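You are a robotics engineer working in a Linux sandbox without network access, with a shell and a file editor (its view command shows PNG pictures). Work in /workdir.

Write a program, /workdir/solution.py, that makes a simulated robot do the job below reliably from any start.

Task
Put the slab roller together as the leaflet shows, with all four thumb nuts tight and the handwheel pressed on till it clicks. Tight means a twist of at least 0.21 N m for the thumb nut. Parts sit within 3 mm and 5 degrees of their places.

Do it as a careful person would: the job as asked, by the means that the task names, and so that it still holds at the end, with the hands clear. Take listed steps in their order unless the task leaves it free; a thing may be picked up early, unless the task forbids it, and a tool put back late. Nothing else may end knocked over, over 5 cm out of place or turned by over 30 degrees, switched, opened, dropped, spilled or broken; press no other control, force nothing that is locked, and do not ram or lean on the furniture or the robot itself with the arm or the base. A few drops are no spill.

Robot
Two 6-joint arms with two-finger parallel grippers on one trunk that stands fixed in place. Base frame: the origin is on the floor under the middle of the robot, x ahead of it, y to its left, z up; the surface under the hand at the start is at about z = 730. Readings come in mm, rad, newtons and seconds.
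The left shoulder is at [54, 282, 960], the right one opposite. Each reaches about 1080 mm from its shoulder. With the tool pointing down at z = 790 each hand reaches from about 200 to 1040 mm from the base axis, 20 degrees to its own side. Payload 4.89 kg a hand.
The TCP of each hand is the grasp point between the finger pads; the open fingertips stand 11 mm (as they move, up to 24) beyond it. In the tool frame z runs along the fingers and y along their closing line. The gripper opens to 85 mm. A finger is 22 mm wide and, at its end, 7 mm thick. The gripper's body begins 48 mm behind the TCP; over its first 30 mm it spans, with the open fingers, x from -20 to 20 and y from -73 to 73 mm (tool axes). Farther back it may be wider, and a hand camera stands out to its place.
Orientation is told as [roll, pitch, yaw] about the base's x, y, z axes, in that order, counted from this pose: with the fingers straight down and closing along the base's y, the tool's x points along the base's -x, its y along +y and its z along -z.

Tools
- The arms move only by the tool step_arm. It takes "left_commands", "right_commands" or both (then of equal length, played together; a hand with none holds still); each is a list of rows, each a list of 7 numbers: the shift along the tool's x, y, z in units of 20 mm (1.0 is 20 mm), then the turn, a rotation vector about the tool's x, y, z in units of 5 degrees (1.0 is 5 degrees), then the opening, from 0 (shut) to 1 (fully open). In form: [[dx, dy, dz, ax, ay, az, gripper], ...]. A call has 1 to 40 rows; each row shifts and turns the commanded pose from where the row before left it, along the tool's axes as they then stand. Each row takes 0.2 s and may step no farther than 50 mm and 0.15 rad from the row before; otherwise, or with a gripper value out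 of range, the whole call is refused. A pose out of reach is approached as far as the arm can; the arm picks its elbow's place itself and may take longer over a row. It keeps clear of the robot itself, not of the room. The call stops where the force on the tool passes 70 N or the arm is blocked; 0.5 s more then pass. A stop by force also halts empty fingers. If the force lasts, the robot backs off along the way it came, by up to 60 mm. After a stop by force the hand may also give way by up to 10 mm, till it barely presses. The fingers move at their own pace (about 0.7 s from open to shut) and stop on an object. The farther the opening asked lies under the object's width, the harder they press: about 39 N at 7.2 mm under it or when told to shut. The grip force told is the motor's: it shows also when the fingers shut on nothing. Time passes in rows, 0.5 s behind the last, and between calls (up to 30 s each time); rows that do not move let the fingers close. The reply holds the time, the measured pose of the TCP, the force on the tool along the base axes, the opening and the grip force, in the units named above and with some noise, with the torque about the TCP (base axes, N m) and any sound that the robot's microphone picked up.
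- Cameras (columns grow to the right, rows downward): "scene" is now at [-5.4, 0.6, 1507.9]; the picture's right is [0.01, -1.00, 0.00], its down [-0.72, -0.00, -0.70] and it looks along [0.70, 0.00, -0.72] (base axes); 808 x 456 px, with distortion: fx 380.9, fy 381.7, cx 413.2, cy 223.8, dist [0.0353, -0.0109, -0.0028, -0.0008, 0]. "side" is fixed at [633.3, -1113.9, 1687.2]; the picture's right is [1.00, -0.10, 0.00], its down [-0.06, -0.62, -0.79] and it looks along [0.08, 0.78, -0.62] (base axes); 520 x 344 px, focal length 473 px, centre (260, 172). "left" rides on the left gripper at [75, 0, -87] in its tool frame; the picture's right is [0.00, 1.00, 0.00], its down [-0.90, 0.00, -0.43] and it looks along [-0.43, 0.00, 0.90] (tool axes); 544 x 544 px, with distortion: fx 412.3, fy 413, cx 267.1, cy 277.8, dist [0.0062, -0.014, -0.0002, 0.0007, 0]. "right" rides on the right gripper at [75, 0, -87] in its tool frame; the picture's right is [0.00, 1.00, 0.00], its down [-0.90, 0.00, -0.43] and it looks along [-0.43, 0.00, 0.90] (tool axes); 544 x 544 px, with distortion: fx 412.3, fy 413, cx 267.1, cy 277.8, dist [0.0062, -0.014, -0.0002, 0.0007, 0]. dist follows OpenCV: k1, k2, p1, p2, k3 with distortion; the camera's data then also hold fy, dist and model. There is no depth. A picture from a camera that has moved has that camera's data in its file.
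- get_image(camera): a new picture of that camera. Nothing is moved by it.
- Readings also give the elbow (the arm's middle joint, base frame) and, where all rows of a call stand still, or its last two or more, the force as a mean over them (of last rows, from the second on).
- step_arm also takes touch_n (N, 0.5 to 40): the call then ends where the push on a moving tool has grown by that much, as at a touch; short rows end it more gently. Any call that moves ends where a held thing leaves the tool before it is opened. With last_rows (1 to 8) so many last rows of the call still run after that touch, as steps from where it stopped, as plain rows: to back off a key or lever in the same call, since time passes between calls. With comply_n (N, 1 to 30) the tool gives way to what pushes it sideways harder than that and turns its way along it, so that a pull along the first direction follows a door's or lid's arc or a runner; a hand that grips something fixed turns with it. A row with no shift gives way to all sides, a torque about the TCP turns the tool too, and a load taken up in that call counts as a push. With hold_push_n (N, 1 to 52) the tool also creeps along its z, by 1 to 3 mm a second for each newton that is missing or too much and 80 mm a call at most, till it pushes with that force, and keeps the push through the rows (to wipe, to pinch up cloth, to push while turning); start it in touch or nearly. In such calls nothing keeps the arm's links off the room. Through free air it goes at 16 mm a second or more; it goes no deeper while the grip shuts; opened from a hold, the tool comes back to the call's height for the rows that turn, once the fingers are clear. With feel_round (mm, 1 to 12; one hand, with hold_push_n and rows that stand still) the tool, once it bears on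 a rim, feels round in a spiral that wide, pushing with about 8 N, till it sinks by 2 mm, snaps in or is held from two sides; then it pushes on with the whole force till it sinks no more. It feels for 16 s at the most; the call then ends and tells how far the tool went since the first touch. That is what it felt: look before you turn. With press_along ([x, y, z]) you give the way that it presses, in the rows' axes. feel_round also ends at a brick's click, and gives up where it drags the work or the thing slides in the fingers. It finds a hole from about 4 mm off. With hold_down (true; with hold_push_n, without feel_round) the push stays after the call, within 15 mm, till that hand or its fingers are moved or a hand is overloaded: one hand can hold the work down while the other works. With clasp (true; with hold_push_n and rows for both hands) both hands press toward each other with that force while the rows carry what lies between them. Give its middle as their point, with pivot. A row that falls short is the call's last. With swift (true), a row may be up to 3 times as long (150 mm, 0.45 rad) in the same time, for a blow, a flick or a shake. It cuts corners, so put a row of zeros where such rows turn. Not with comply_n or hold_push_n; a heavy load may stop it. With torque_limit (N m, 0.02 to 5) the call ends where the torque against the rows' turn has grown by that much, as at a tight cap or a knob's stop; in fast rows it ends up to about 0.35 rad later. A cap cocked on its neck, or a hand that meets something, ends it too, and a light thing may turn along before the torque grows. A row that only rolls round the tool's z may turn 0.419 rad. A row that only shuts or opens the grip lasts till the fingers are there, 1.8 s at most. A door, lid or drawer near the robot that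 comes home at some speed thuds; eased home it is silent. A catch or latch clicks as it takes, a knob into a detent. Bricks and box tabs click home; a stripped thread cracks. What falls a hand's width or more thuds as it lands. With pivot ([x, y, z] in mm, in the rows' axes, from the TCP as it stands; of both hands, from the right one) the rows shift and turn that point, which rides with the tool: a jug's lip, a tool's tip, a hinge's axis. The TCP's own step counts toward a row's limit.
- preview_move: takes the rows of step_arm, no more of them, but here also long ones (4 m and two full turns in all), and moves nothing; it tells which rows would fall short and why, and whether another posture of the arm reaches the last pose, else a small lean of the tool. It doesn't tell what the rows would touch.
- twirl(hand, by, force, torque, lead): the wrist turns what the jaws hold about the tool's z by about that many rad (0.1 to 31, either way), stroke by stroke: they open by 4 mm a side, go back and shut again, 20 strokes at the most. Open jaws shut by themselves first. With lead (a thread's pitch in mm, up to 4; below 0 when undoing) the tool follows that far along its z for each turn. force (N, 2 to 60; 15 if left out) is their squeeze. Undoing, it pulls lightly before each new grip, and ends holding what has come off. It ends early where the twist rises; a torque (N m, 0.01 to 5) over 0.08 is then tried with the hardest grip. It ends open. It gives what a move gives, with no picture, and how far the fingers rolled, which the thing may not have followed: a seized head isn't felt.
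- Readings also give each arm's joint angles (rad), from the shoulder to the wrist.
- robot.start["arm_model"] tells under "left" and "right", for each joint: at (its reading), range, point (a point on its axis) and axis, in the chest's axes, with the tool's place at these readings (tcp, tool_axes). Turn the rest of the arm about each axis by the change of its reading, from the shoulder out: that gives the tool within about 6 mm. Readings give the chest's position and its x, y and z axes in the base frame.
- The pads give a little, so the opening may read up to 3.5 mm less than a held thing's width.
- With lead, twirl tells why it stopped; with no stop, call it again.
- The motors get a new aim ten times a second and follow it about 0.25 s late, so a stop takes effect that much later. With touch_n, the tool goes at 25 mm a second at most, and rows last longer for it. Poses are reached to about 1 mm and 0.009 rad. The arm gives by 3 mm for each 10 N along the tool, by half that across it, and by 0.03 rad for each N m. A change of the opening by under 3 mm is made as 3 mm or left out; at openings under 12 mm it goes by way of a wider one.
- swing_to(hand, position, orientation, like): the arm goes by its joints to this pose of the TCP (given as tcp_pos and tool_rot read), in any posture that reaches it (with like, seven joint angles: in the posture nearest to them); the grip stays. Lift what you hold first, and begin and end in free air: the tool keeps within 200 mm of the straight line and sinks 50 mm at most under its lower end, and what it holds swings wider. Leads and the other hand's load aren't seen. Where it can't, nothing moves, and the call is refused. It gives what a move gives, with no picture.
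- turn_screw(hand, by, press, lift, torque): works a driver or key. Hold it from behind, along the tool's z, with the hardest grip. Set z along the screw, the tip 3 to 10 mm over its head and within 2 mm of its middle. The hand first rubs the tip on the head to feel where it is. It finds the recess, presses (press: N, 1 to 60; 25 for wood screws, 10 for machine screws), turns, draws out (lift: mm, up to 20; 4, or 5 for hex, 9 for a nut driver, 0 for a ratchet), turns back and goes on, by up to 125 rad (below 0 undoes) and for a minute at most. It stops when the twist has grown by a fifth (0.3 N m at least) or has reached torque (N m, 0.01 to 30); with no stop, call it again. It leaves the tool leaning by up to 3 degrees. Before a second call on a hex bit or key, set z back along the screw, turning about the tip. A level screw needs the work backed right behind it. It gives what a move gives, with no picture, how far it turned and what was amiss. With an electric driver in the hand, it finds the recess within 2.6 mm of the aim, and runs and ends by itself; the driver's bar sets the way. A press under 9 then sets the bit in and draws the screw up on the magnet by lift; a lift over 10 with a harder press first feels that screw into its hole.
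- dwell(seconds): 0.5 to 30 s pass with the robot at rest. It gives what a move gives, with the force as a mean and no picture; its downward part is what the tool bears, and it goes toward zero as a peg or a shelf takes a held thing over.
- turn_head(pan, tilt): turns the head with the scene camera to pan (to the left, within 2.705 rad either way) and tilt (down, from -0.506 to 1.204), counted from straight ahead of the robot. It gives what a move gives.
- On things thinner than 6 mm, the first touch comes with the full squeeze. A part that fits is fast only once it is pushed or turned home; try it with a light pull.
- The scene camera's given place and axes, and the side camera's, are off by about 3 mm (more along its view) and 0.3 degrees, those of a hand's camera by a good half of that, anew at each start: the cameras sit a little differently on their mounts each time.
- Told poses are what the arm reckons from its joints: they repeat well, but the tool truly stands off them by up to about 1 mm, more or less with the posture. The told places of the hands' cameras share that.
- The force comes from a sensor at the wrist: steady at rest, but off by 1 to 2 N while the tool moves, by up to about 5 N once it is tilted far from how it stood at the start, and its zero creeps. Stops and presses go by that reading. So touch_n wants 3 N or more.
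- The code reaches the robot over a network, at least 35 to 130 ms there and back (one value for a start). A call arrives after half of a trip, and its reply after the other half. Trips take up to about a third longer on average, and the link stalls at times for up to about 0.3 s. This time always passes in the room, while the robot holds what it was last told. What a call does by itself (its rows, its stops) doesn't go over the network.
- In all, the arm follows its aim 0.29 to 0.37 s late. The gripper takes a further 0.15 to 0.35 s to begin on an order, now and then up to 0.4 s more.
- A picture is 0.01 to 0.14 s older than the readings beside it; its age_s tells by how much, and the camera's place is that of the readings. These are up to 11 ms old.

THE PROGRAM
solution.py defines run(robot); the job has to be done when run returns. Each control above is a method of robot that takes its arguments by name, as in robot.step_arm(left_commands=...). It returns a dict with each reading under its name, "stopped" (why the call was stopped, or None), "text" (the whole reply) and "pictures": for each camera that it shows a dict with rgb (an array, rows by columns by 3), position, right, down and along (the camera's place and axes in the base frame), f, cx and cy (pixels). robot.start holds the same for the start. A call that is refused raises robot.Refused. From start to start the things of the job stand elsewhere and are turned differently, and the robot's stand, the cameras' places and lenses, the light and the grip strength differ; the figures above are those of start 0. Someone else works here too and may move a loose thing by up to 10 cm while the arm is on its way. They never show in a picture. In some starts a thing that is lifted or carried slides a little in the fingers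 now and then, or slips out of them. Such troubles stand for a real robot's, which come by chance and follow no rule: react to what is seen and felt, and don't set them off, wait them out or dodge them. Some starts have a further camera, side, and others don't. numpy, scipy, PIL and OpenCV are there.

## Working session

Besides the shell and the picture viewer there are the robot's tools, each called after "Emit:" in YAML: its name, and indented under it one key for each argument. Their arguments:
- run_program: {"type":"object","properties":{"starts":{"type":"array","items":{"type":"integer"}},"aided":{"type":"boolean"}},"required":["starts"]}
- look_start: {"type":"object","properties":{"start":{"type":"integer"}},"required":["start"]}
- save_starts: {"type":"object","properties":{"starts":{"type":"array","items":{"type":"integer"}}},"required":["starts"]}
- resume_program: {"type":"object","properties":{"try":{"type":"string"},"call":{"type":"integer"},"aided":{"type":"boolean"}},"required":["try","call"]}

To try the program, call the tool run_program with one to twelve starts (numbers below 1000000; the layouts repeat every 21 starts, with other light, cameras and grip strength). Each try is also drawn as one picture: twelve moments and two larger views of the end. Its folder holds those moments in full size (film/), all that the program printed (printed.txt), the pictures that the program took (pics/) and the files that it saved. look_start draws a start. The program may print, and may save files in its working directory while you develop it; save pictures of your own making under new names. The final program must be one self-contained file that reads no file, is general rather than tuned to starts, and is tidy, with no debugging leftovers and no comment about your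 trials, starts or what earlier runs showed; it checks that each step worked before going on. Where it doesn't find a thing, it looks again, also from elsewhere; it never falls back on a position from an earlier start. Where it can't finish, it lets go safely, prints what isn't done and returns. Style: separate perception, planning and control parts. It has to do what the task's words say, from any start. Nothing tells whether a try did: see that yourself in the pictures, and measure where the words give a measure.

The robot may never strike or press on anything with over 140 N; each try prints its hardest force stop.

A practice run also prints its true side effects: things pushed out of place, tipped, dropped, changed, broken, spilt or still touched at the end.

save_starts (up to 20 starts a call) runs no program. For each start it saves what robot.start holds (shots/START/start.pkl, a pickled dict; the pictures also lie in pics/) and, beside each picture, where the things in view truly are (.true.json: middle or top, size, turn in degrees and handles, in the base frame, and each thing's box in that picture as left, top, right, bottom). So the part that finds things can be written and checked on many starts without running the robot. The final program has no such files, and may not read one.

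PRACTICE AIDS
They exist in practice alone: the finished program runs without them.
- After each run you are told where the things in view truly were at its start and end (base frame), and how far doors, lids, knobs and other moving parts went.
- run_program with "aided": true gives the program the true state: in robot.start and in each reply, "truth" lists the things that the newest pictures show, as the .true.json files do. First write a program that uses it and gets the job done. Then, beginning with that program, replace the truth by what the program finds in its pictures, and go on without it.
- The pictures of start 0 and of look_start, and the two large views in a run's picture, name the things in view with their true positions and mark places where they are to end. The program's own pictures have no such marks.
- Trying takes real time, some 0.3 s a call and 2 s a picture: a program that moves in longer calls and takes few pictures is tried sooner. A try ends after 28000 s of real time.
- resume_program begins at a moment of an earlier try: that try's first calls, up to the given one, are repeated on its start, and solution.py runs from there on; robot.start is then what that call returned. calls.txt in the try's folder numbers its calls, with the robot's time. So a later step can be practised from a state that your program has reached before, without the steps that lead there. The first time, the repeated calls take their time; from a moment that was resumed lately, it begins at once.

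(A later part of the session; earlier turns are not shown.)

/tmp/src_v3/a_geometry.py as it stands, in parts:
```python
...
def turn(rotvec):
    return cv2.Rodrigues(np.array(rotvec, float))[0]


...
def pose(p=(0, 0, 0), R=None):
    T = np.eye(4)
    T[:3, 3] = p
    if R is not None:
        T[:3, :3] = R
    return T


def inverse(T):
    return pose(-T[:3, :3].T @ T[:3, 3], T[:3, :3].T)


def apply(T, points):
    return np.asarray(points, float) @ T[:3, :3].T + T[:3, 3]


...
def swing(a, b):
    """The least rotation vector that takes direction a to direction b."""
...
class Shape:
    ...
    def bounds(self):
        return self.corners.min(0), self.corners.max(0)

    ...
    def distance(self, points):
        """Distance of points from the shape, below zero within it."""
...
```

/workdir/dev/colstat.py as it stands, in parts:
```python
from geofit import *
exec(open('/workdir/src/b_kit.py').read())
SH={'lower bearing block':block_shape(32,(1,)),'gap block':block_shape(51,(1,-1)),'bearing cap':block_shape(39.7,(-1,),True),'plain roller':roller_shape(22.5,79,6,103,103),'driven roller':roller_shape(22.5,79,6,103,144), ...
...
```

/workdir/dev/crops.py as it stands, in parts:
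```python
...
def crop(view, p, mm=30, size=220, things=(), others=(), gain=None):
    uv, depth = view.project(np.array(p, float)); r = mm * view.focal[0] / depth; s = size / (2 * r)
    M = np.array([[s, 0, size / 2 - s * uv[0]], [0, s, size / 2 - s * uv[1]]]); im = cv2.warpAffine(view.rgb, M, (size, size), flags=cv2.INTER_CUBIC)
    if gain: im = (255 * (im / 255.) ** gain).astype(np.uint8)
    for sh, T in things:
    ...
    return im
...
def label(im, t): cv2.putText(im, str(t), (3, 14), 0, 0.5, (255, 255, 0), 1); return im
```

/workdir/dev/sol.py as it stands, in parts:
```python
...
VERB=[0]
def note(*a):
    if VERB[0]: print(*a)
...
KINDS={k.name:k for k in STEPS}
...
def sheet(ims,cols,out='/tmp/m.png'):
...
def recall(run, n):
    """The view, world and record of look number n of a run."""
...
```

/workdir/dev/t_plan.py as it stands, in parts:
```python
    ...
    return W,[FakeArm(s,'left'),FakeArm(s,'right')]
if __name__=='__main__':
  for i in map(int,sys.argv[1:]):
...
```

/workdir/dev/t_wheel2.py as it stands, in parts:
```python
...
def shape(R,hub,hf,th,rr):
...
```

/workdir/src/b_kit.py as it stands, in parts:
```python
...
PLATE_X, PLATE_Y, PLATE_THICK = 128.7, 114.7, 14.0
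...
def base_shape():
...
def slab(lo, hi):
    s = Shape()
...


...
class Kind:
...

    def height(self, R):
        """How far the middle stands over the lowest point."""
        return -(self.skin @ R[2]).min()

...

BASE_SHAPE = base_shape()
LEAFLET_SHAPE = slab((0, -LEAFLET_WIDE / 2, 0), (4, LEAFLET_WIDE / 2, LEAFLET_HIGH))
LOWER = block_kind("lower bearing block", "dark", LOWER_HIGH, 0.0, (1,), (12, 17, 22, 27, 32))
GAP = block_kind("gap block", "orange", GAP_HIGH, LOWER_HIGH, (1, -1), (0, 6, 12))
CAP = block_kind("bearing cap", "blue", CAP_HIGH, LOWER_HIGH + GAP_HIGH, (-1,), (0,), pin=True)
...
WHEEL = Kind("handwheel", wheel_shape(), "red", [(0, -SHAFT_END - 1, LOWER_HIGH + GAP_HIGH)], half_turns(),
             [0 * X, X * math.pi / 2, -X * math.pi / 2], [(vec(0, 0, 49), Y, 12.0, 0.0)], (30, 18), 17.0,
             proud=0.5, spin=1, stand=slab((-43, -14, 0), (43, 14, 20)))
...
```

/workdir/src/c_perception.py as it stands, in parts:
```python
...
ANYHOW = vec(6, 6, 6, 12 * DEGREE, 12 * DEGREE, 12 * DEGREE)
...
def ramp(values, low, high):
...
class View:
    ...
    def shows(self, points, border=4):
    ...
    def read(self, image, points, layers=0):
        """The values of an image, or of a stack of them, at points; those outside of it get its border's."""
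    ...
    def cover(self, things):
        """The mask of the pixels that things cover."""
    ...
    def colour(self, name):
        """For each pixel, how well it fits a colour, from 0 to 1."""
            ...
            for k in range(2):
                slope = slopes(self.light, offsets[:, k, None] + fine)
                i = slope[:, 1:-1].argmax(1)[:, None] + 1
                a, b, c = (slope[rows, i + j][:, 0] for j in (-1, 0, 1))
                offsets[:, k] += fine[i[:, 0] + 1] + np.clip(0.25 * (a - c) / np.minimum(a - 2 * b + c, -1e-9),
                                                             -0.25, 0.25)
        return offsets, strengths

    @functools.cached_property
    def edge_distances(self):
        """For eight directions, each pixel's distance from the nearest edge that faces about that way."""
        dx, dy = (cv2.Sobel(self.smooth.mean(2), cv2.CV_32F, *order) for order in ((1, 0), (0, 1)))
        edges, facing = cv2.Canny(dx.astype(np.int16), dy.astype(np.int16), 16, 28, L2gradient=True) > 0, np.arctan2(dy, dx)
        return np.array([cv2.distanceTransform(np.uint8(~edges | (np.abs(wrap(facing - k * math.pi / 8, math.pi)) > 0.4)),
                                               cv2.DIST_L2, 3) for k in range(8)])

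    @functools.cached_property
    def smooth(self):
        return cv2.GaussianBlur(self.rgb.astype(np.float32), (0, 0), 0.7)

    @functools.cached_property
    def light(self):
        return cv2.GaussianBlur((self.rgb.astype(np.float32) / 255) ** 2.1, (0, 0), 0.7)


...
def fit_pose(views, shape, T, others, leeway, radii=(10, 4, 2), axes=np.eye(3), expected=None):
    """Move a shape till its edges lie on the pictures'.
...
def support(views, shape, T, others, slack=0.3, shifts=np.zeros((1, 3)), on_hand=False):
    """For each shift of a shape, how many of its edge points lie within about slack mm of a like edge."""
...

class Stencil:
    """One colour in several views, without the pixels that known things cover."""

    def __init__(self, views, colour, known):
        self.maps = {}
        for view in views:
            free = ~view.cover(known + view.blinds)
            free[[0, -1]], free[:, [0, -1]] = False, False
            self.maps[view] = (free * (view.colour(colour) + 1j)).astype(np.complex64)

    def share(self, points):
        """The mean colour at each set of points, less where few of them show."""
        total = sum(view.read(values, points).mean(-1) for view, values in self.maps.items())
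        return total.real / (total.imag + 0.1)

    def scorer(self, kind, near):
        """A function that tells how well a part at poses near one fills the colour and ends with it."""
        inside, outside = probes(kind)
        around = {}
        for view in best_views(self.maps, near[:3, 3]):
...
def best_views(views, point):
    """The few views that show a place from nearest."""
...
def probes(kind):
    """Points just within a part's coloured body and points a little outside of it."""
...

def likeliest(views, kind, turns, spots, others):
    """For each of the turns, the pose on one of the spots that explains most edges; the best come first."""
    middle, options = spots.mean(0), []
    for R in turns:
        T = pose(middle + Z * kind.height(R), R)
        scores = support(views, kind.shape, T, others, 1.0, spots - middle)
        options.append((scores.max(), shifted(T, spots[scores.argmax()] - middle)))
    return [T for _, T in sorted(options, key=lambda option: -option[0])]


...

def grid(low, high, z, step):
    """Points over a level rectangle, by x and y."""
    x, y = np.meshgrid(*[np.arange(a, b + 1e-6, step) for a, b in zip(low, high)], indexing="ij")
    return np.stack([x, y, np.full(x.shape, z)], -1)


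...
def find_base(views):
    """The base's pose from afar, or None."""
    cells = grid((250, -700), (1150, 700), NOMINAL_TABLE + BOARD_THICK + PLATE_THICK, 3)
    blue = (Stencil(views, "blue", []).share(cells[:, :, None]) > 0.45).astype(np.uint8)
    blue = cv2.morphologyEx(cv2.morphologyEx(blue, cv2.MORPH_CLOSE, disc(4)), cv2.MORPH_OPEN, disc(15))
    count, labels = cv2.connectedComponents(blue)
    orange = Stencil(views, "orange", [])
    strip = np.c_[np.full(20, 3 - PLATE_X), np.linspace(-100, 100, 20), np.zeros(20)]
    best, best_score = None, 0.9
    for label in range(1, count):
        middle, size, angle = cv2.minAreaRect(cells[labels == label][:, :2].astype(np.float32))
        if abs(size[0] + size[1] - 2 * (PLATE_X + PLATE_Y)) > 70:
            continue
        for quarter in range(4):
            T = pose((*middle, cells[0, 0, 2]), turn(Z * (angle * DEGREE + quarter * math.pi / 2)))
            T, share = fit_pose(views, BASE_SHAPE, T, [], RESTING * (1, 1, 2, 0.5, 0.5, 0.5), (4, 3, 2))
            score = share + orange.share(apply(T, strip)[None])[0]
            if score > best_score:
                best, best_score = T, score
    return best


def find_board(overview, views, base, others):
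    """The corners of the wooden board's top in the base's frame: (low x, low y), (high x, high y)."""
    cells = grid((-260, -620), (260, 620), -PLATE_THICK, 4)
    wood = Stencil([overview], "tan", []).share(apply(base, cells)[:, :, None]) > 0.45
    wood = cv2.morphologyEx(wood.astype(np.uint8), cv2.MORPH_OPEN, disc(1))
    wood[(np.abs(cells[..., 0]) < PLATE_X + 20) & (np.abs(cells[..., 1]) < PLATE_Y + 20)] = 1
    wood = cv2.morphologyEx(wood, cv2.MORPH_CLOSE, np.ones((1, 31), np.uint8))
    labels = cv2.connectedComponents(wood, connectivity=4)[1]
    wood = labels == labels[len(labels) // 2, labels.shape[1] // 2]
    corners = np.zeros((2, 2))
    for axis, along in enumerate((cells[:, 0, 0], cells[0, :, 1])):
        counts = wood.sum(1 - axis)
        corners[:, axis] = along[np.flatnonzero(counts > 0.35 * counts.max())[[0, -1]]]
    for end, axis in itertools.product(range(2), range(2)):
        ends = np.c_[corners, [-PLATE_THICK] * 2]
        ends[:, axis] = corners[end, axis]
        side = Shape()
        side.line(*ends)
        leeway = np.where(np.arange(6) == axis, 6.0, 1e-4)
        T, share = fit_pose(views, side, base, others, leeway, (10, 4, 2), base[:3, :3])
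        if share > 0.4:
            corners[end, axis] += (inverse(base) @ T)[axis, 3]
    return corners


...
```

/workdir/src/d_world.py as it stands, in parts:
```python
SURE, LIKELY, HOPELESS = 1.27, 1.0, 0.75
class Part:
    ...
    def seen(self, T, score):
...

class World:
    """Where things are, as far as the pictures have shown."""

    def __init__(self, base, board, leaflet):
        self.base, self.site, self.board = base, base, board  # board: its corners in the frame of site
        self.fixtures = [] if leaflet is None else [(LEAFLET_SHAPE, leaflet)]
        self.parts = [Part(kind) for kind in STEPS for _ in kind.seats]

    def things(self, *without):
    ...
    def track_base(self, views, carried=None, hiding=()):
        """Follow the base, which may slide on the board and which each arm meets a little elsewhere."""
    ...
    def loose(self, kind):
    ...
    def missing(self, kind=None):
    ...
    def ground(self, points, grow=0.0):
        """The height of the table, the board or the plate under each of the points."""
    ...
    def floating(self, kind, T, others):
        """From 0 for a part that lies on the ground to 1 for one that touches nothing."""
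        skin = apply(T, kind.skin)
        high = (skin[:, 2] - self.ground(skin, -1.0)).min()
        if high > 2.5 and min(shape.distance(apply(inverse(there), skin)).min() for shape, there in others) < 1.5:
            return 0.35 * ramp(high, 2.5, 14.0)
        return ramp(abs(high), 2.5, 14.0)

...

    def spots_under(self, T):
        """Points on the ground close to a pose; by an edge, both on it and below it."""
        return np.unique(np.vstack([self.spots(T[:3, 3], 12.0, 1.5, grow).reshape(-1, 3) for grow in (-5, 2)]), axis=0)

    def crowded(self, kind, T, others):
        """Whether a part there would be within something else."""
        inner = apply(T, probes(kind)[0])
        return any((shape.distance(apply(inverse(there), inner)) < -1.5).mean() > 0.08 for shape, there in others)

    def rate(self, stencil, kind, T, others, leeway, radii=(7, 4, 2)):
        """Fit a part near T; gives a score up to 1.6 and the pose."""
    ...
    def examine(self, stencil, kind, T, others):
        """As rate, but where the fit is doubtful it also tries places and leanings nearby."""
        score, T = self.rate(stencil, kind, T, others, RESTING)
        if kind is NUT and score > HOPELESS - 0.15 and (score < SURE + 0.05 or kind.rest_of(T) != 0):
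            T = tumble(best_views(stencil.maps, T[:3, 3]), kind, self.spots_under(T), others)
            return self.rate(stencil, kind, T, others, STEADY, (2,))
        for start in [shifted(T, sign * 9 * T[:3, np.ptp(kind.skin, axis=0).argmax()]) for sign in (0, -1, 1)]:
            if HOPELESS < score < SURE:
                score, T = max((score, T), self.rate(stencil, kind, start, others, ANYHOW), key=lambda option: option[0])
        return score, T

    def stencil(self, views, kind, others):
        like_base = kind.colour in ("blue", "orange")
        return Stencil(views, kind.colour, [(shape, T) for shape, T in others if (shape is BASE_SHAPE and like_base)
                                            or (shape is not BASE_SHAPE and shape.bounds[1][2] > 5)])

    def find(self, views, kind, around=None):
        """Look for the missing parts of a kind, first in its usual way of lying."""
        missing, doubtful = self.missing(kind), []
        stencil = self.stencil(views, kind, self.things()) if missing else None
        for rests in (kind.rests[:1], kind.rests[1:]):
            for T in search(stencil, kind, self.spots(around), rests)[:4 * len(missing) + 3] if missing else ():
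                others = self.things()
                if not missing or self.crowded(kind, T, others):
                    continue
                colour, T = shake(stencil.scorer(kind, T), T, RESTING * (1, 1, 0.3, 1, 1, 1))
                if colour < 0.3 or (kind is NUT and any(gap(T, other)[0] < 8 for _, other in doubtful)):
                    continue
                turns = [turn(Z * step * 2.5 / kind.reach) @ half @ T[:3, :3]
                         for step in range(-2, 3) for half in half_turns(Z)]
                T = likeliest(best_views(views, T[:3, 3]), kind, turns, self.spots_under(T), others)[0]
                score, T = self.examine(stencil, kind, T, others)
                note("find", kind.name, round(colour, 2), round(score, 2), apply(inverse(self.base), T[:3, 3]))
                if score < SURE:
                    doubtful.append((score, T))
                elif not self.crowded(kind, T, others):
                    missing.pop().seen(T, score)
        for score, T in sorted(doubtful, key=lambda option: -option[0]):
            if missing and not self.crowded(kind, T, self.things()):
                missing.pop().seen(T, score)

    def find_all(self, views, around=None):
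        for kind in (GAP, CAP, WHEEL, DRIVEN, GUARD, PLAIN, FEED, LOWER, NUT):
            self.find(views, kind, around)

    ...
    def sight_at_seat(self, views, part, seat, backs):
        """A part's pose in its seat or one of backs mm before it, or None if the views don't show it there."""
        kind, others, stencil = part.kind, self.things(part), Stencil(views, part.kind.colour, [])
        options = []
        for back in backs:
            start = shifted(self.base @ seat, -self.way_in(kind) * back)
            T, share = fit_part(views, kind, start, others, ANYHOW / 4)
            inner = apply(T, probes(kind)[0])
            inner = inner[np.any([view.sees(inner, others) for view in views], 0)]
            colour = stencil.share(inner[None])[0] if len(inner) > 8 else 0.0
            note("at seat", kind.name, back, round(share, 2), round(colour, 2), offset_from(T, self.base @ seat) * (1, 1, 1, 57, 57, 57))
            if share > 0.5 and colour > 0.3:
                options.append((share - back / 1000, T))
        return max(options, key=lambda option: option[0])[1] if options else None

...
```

```bash
cd /workdir; cp -r src /tmp/src_v4; python - <<'EOF'
p='/workdir/src/b_kit.py'; s=open(p).read()
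s=s.replace('''BASE_SHAPE = base_shape()
''','''BASE_SHAPE = base_shape()
STRIP_SHAPE = slab((-PLATE_X - 2, -PLATE_Y, -PLATE_THICK), (11 - PLATE_X, PLATE_Y, 1))
''')
s=s.replace('''    def height(self, R):''','''    @functools.cached_property
    def turns(self):
        """All ways in which the part may be turned when it has come to rest, a few mm apart."""
        axis = np.eye(3)[np.ptp(self.skin, axis=0).argmax() if self.spin is None else self.spin]
        count = int(2 * math.pi / min(12 / self.reach, 0.22) ** 2)
        ways = [turn(Z * i * 2.39996) @ turn(Y * math.acos(1 - (i + 0.5) / count)) @ Z
                for i in range(count * (2 if len(self.flips) == 1 else 1))]
        turns = [turn(swing(axis, way)) @ turn(axis * roll * math.pi / 9)
                 for way in ways for roll in range(9 if self.spin is None else 1)]
        return [R for R in turns if self.height(R) < 68]

    def height(self, R):''')
open(p,'w').write(s)

p='/workdir/src/c_perception.py'; s=open(p).read()
a=s.index('def likeliest('); b=s.index('def grid(')
s=s[:a]+'''def likeliest(views, kind, turns, places_for, slack):
    """For each turn R, the pose at one of places_for(R) that explains most edges; the best come first."""
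    options = []
    for R in turns:
        places = places_for(R)
        if len(places):
            T = pose(places.mean(0), R)
            scores = support(views, kind.shape, T, [], slack, places - T[:3, 3])
            options.append((scores.max(), pose(places[scores.argmax()], R)))
    return [T for _, T in sorted(options, key=lambda option: -option[0])]


def tumble(views, kind, places_for, others, slack, leeway):
    """The pose of a part that may be turned any way, or None; places_for(R) tells where it may then be."""
    fitted = [fit_pose(views, kind.shape, T, others, leeway, (3 + 2 * round(slack), 4, 2))[0]
              for T in likeliest(views, kind, kind.turns, places_for, slack)[:14]]
    return max(fitted, key=lambda T: support(views, kind.shape, T, others), default=None)


'''+s[b:]
a=s.index('class Stencil:'); b=s.index('    def share(')
s=s[:a]+'''class Stencil:
    """One colour in several views, without the pixels that things of that colour cover or that others hide."""

    def __init__(self, views, colour, alike=(), hiding=()):
        self.maps = {}
        for view in views:
            values = view.colour(colour)
            free = ~view.cover(list(alike) + view.blinds) & (~view.cover(hiding) | (values > 0.5))
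            free[[0, -1]], free[:, [0, -1]] = False, False
            self.maps[view] = (free * (values + 1j)).astype(np.complex64)

'''+s[b:]
s=s.replace('"blue", [])','"blue")').replace('"orange", [])','"orange")').replace('"tan", [])','"tan")')
open(p,'w').write(s)

p='/workdir/src/d_world.py'; s=open(p).read()
s=s.replace("Stencil(views, part.kind.colour, [])","Stencil(views, part.kind.colour)")
a=s.index('    def stencil('); b=s.index('    def find(')
s=s[:a]+'''    def stencil(self, views, kind, others):
        """The part's colour in the views.  Only orange is unlike all the rest of the kit."""
        things = [(shape, T) for shape, T in others if shape is not BASE_SHAPE and shape.bounds[1][2] > 5]
        if kind.colour == "orange":
            alike = [(shape, T) for shape, T in things if shape in (kind.shape, WHEEL.shape, LEAFLET_SHAPE)]
            return Stencil(views, kind.colour, alike + [(STRIP_SHAPE, self.base)], things)
        return Stencil(views, kind.colour, things + [(BASE_SHAPE, self.base)] * (kind.colour == "blue"))

'''+s[b:]
s=s.replace('''            T = tumble(best_views(stencil.maps, T[:3, 3]), kind, self.spots_under(T), others)
''','''            T = tumble(best_views(stencil.maps, T[:3, 3]), kind, self.lying_near(kind, T), others, 1.0,
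                       ANYHOW * (1, 1, 0.1, 1, 1, 1))
''')
s=s.replace("kind, turns, self.spots_under(T), others)[0]","kind, turns, self.lying_near(kind, T), 1.0)[0]")
a=s.index('    def spots_under('); b=s.index('    def crowded(')
s=s[:a]+'''    def lying_near(self, kind, T):
        """A function that tells, for a turn, where a part may lie on the ground close to T."""
        spots = np.vstack([self.spots(T[:3, 3], 12.0, 1.5, grow).reshape(-1, 3) for grow in (-5, 2)])
        spots = np.unique(spots, axis=0)
        return lambda R: spots + Z * kind.height(R)

'''+s[b:]
s=s.replace('''    def find_all(''','''    def rummage(self, views, part, around):
        """Look for a part that may lean or lie on other things, first where most of its colour shows."""
        kind, others, relief = part.kind, self.things(), Relief(self, self.spots(around, 260.0, 4.0, -2.0))
        plain, stencil = Stencil(views, kind.colour), self.stencil(views, kind, others)
        points = relief.tops[:, :, None, None] + np.outer((6, 14, 24, 36), Z)[:, None]
        weights = (ramp(plain.share(points), 0.5, 0.8) * (0.1 + stencil.share(points))).max(2)
        if around is not None:
            weights *= np.exp(-np.linalg.norm((relief.tops - around)[..., :2], axis=2) / 200)
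        best = 0.0, None
        for _ in range(10):
            cell = np.unravel_index(cv2.GaussianBlur(weights, (0, 0), kind.reach / 16).argmax(), weights.shape)
            patch = tuple(slice(max(i - 8, 0), i + 9) for i in cell)
            spots, weights[patch] = relief.tops[patch].reshape(-1, 3), 0

            def places_for(R):
                places = relief.perches(kind, R, spots)
                places = np.vstack([places, places - Z * 6])
                return places[plain.share(places[:, None] + probes(kind)[0][:6] @ R.T) > 0.5]

            T = tumble(best_views(views, spots.mean(0))[:2], kind, places_for, others, 3.0, ANYHOW)
            if T is not None:
                score, T = self.rate(stencil, kind, T, others, ANYHOW)
                note("rummage", kind.name, round(score, 2), apply(inverse(self.base), T[:3, 3]), apply(inverse(self.base), spots.mean(0)))
                if score > best[0] and not self.crowded(kind, T, others):
                    best = score, T
            if best[0] > SURE - 0.1 or not weights.any():
                break
        part.seen(best[1], best[0])

    def find_all(''')
s=s.replace('''class World:''','''class Relief:
    """How high the known things stand over a grid of spots on the ground."""

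    def __init__(self, world, spots):
        self.tops, self.steps = spots.copy(), np.linalg.inv((np.array([spots[1, 0], spots[0, 1]]) - spots[0, 0])[:, :2])
        points = np.vstack([apply(T, shape.skin(4.0)) for shape, T in world.things() if shape is not LEAFLET_SHAPE])
        np.maximum.at(self.tops[..., 2], self.cells(points), points[:, 2])

    def cells(self, points):
        cells = np.rint((points - self.tops[0, 0])[..., :2] @ self.steps).astype(int)
        return tuple(np.clip(cells[..., i], 0, self.tops.shape[i] - 1) for i in range(2))

    def perches(self, kind, R, spots):
        """Where the middle of a part comes to be that is lowered over each of the spots till it touches."""
        skin = probes(kind)[0] @ R.T
        under = self.tops[..., 2][self.cells(spots[:, None] + skin)]
        return np.c_[spots[:, :2], (under - skin[:, 2]).max(1) + 3]


class World:''')
s=s.replace('''        if high > 2.5 and min(shape.distance(apply(inverse(there), skin)).min() for shape, there in others) < 1.5:
            return 0.35 * ramp(high, 2.5, 14.0)
        return ramp(abs(high), 2.5, 14.0)''','''        if high < 2.5:
            return ramp(-high, 2.5, 14.0)
        apart = min(shape.distance(apply(inverse(there), skin)).min() for shape, there in others)
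        return ramp(high, 2.5, 14.0) * (0.3 + 0.7 * ramp(apart, 1.5, 6.0))''')
open(p,'w').write(s)
EOF
cat > dev/t_rum.py <<'EOF'
from crops import *
def case(run,ns,name,place=None,ground=True):
    R=[recall(run,n) for n in ns]; V=[r[0] for r in R]; W=R[-1][1]; kind=KINDS[name]
    W.track_base(V)
    if place is None:
        cam=V[0].T; place=apply(cam,Z*360)
    t0=time.time()
    if ground: W.find(V,kind,place)
    print(run,ns,name,'missing after find',len(W.missing(kind)),'%.0fs'%(time.time()-t0))
    ims=[]
    for part in W.missing(kind):
        t0=time.time(); W.rummage(V,part,place); print('  ->',None if part.T is None else part.T[:3,3].round(),'%.0fs'%(time.time()-t0))
    things=[(kind.shape,p.T) for p in W.loose(kind)]
    return [label(crop(v,place,170,400,things,[(BASE_SHAPE,W.base)],0.7),f'{run} {n}') for v,n in zip(V,ns)][:2]
if __name__=='__main__':
    VERB[0]=1; ims=[]
    for c in [('015_start37',(108,110),'gap block'),('015_start38',(90,93),'gap block'),('015_start38',(103,105),'gap block'),('015_start37',(148,150),'gap block')]:
        try: ims+=case(*c)
        except Exception as e: import traceback; traceback.print_exc()
    sheet(ims,4)
EOF
cd dev; ./ev.sh 015_start38 80 98; python t_rum.py
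```

```text
83 DROP gap block 11 17 [-45.7 -36.98 215.17]
85 TROUBLE the gap block has left the fingers
90 base 0.89 [0.11 -0.29 0.16 -0. -0. -0.04]
90 at seat gap block 98.0 0.52 0.0 [0.8 0.89 99.87 1.24 -0.75 -2.78]
90 at seat gap block 105.0 0.52 0.0 [-0.57 -0.96 102.89 -1.37 -1.65 -1.88]
90 PLAN gap block seat right c1.0 g0.0 w22.0 take 0.1 l0 o14 put 0.1 l0 s0 from [684. 126. 767.]
93 close look gap block 1.58 [-0.62 -0.08 -0.36 -0.03 -0.06 -0.15]
98 DROP gap block 14 27 [11.48 45.9 215.5 ]
base 0.88 [ 0.05  0.19 -0.37  0.   -0.    0.01]
find gap block 0.64 0.07 [-127.63  119.57   11.04]
find gap block 0.42 0.64 [-135.49  137.25   35.81]
find gap block 0.51 0.53 [-113.27   89.72   50.41]
015_start37 (108, 110) gap block missing after find 1 1s
rummage gap block 1.46 [-123.96  126.96    7.88] [-106.93  114.01   -7.9 ]
  -> [584.  90. 763.] 13s
base 0.86 [ 0.04  0.08  0.08 -0.   -0.   -0.02]
find gap block 0.85 1.56 [-73.49  -1.76  24.82]
015_start38 (90, 93) gap block missing after find 0 0s
base 0.84 [-0.05  0.06  0.26 -0.   -0.    0.02]
find gap block 0.87 1.52 [-73.54  -1.9   25.39]
find gap block 0.42 0.19 [ 44.3  132.6   11.24]
find gap block 0.53 0.13 [ 24.38 121.98  34.69]
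015_start38 (103, 105) gap block missing after find 1 1s
rummage gap block 1.41 [16.01 85.03 71.62] [17.27 66.62 34.95]
  -> [675.  -3. 827.] 8s
base 0.79 [-0.56 -0.41 -0.06  0.   -0.   -0.03]
find gap block 0.56 0.38 [-128.89  133.89   12.83]
find gap block 0.63 0.89 [-98.53 214.2   14.67]
find gap block 0.6 0.68 [-132.39  172.42   12.38]
find gap block 0.56 0.7 [-109.71  240.56   36.64]
find gap block 0.66 0.85 [-115.97  166.63   -0.88]
find gap block 0.39 0.57 [-121.91  112.39   48.69]
find gap block 0.55 0.75 [-95.58 204.69  -4.69]
find gap block 0.41 0.43 [-101.5   169.62   37.1 ]
find gap block 0.55 0.47 [-162.22  158.79   37.36]
015_start37 (148, 150) gap block missing after find 2 2s
rummage gap block 1.51 [-106.77  209.02   25.  ] [-107.79  185.87  -14.  ]
  -> [602. 172. 780.] 13s
rummage gap block 1.43 [-123.9   126.85    7.8 ] [-135.8   153.87   -2.8 ]
  -> [585.  90. 763.] 14s
```

```bash
cd /workdir && ls && wc -l src/* && ls runs | tail -20 && diff -r /tmp/src_v4 src | head -400
```

```text
build.py
dev
pics
runs
shots
solution.py
src
start0
   232 src/a_geometry.py
   267 src/b_kit.py
   538 src/c_perception.py
   277 src/d_world.py
   409 src/e_planning.py
   114 src/f_control.py
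   369 src/g_job.py
  2206 total
012_start12
012_start14
013_start21
013_start31
013_start32
013_start33
013_start35
013_start36
014_start20
014_start23
014_start24
014_start25
014_start26
014_start27
015_start28
015_start29
015_start30
015_start34
015_start37
015_start38
diff -r /tmp/src_v4/b_kit.py src/b_kit.py
143a144,154
>     @functools.cached_property
>     def turns(self):
>         """All ways in which the part may be turned when it has come to rest, a few mm apart."""
>         axis = np.eye(3)[np.ptp(self.skin, axis=0).argmax() if self.spin is None else self.spin]
>         count = int(2 * math.pi / min(12 / self.reach, 0.22) ** 2)
>         ways = [turn(Z * i * 2.39996) @ turn(Y * math.acos(1 - (i + 0.5) / count)) @ Z
>                 for i in range(count * (2 if len(self.flips) == 1 else 1))]
>         turns = [turn(swing(axis, way)) @ turn(axis * roll * math.pi / 9)
>                  for way in ways for roll in range(9 if self.spin is None else 1)]
>         return [R for R in turns if self.height(R) < 68]
> 
183a195
> STRIP_SHAPE = slab((-PLATE_X - 2, -PLATE_Y, -PLATE_THICK), (11 - PLATE_X, PLATE_Y, 1))
diff -r /tmp/src_v4/c_perception.py src/c_perception.py
330c330
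<     """One colour in several views, without the pixels that known things cover."""
---
>     """One colour in several views, without the pixels that things of that colour cover or that others hide."""
332c332
<     def __init__(self, views, colour, known):
---
>     def __init__(self, views, colour, alike=(), hiding=()):
335c335,336
<             free = ~view.cover(known + view.blinds)
---
>             values = view.colour(colour)
>             free = ~view.cover(list(alike) + view.blinds) & (~view.cover(hiding) | (values > 0.5))
337c338
<             self.maps[view] = (free * (view.colour(colour) + 1j)).astype(np.complex64)
---
>             self.maps[view] = (free * (values + 1j)).astype(np.complex64)
438,440c439,441
< def likeliest(views, kind, turns, spots, others):
<     """For each of the turns, the pose on one of the spots that explains most edges; the best come first."""
<     middle, options = spots.mean(0), []
---
> def likeliest(views, kind, turns, places_for, slack):
>     """For each turn R, the pose at one of places_for(R) that explains most edges; the best come first."""
>     options = []
442,444c443,447
<         T = pose(middle + Z * kind.height(R), R)
<         scores = support(views, kind.shape, T, others, 1.0, spots - middle)
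<         options.append((scores.max(), shifted(T, spots[scores.argmax()] - middle)))
---
>         places = places_for(R)
>         if len(places):
>             T = pose(places.mean(0), R)
>             scores = support(views, kind.shape, T, [], slack, places - T[:3, 3])
>             options.append((scores.max(), pose(places[scores.argmax()], R)))
448,453c451,455
< def tumble(views, kind, spots, others):
<     """The pose of a small round part that may be turned any way and rests on one of the spots."""
<     turns = [turn(Z * i * 2.39996) @ turn(Y * math.acos(1 - (i + 0.5) / 130)) for i in range(260)]
<     fitted = [fit_pose(views, kind.shape, T, others, ANYHOW * (1, 1, 0.1, 1, 1, 1), (4, 2))[0]
<               for T in likeliest(views, kind, turns, spots, [])[:14]]
<     return max(fitted, key=lambda T: support(views, kind.shape, T, others))
---
> def tumble(views, kind, places_for, others, slack, leeway):
>     """The pose of a part that may be turned any way, or None; places_for(R) tells where it may then be."""
>     fitted = [fit_pose(views, kind.shape, T, others, leeway, (3 + 2 * round(slack), 4, 2))[0]
>               for T in likeliest(views, kind, kind.turns, places_for, slack)[:14]]
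>     return max(fitted, key=lambda T: support(views, kind.shape, T, others), default=None)
469c471
<     blue = (Stencil(views, "blue", []).share(cells[:, :, None]) > 0.45).astype(np.uint8)
---
>     blue = (Stencil(views, "blue").share(cells[:, :, None]) > 0.45).astype(np.uint8)
472c474
<     orange = Stencil(views, "orange", [])
---
>     orange = Stencil(views, "orange")
491c493
<     wood = Stencil([overview], "tan", []).share(apply(base, cells)[:, :, None]) > 0.45
---
>     wood = Stencil([overview], "tan").share(apply(base, cells)[:, :, None]) > 0.45
diff -r /tmp/src_v4/d_world.py src/d_world.py
14a15,33
> class Relief:
>     """How high the known things stand over a grid of spots on the ground."""
> 
>     def __init__(self, world, spots):
>         self.tops, self.steps = spots.copy(), np.linalg.inv((np.array([spots[1, 0], spots[0, 1]]) - spots[0, 0])[:, :2])
>         points = np.vstack([apply(T, shape.skin(4.0)) for shape, T in world.things() if shape is not LEAFLET_SHAPE])
>         np.maximum.at(self.tops[..., 2], self.cells(points), points[:, 2])
> 
>     def cells(self, points):
>         cells = np.rint((points - self.tops[0, 0])[..., :2] @ self.steps).astype(int)
>         return tuple(np.clip(cells[..., i], 0, self.tops.shape[i] - 1) for i in range(2))
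> 
>     def perches(self, kind, R, spots):
>         """Where the middle of a part comes to be that is lowered over each of the spots till it touches."""
>         skin = probes(kind)[0] @ R.T
>         under = self.tops[..., 2][self.cells(spots[:, None] + skin)]
>         return np.c_[spots[:, :2], (under - skin[:, 2]).max(1) + 3]
> 
> 
84,86c103,106
<         if high > 2.5 and min(shape.distance(apply(inverse(there), skin)).min() for shape, there in others) < 1.5:
<             return 0.35 * ramp(high, 2.5, 14.0)
<         return ramp(abs(high), 2.5, 14.0)
---
>         if high < 2.5:
>             return ramp(-high, 2.5, 14.0)
>         apart = min(shape.distance(apply(inverse(there), skin)).min() for shape, there in others)
>         return ramp(high, 2.5, 14.0) * (0.3 + 0.7 * ramp(apart, 1.5, 6.0))
105,107c125,129
<     def spots_under(self, T):
<         """Points on the ground close to a pose; by an edge, both on it and below it."""
<         return np.unique(np.vstack([self.spots(T[:3, 3], 12.0, 1.5, grow).reshape(-1, 3) for grow in (-5, 2)]), axis=0)
---
>     def lying_near(self, kind, T):
>         """A function that tells, for a turn, where a part may lie on the ground close to T."""
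>         spots = np.vstack([self.spots(T[:3, 3], 12.0, 1.5, grow).reshape(-1, 3) for grow in (-5, 2)])
>         spots = np.unique(spots, axis=0)
>         return lambda R: spots + Z * kind.height(R)
124c146,147
<             T = tumble(best_views(stencil.maps, T[:3, 3]), kind, self.spots_under(T), others)
---
>             T = tumble(best_views(stencil.maps, T[:3, 3]), kind, self.lying_near(kind, T), others, 1.0,
>                        ANYHOW * (1, 1, 0.1, 1, 1, 1))
132,134c155,160
<         like_base = kind.colour in ("blue", "orange")
<         return Stencil(views, kind.colour, [(shape, T) for shape, T in others if (shape is BASE_SHAPE and like_base)
<                                             or (shape is not BASE_SHAPE and shape.bounds[1][2] > 5)])
---
>         """The part's colour in the views.  Only orange is unlike all the rest of the kit."""
>         things = [(shape, T) for shape, T in others if shape is not BASE_SHAPE and shape.bounds[1][2] > 5]
>         if kind.colour == "orange":
>             alike = [(shape, T) for shape, T in things if shape in (kind.shape, WHEEL.shape, LEAFLET_SHAPE)]
>             return Stencil(views, kind.colour, alike + [(STRIP_SHAPE, self.base)], things)
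>         return Stencil(views, kind.colour, things + [(BASE_SHAPE, self.base)] * (kind.colour == "blue"))
150c176
<                 T = likeliest(best_views(views, T[:3, 3]), kind, turns, self.spots_under(T), others)[0]
---
>                 T = likeliest(best_views(views, T[:3, 3]), kind, turns, self.lying_near(kind, T), 1.0)[0]
160a187,215
>     def rummage(self, views, part, around):
>         """Look for a part that may lean or lie on other things, first where most of its colour shows."""
>         kind, others, relief = part.kind, self.things(), Relief(self, self.spots(around, 260.0, 4.0, -2.0))
>         plain, stencil = Stencil(views, kind.colour), self.stencil(views, kind, others)
>         points = relief.tops[:, :, None, None] + np.outer((6, 14, 24, 36), Z)[:, None]
>         weights = (ramp(plain.share(points), 0.5, 0.8) * (0.1 + stencil.share(points))).max(2)
>         if around is not None:
>             weights *= np.exp(-np.linalg.norm((relief.tops - around)[..., :2], axis=2) / 200)
>         best = 0.0, None
>         for _ in range(10):
>             cell = np.unravel_index(cv2.GaussianBlur(weights, (0, 0), kind.reach / 16).argmax(), weights.shape)
>             patch = tuple(slice(max(i - 8, 0), i + 9) for i in cell)
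>             spots, weights[patch] = relief.tops[patch].reshape(-1, 3), 0
> 
>             def places_for(R):
>                 places = relief.perches(kind, R, spots)
>                 places = np.vstack([places, places - Z * 6])
>                 return places[plain.share(places[:, None] + probes(kind)[0][:6] @ R.T) > 0.5]
> 
>             T = tumble(best_views(views, spots.mean(0))[:2], kind, places_for, others, 3.0, ANYHOW)
>             if T is not None:
>                 score, T = self.rate(stencil, kind, T, others, ANYHOW)
>                 note("rummage", kind.name, round(score, 2), apply(inverse(self.base), T[:3, 3]), apply(inverse(self.base), spots.mean(0)))
>                 if score > best[0] and not self.crowded(kind, T, others):
>                     best = score, T
>             if best[0] > SURE - 0.1 or not weights.any():
>                 break
>         part.seen(best[1], best[0])
> 
178c233
<         kind, others, stencil = part.kind, self.things(part), Stencil(views, part.kind.colour, [])
---
>         kind, others, stencil = part.kind, self.things(part), Stencil(views, part.kind.colour)
```

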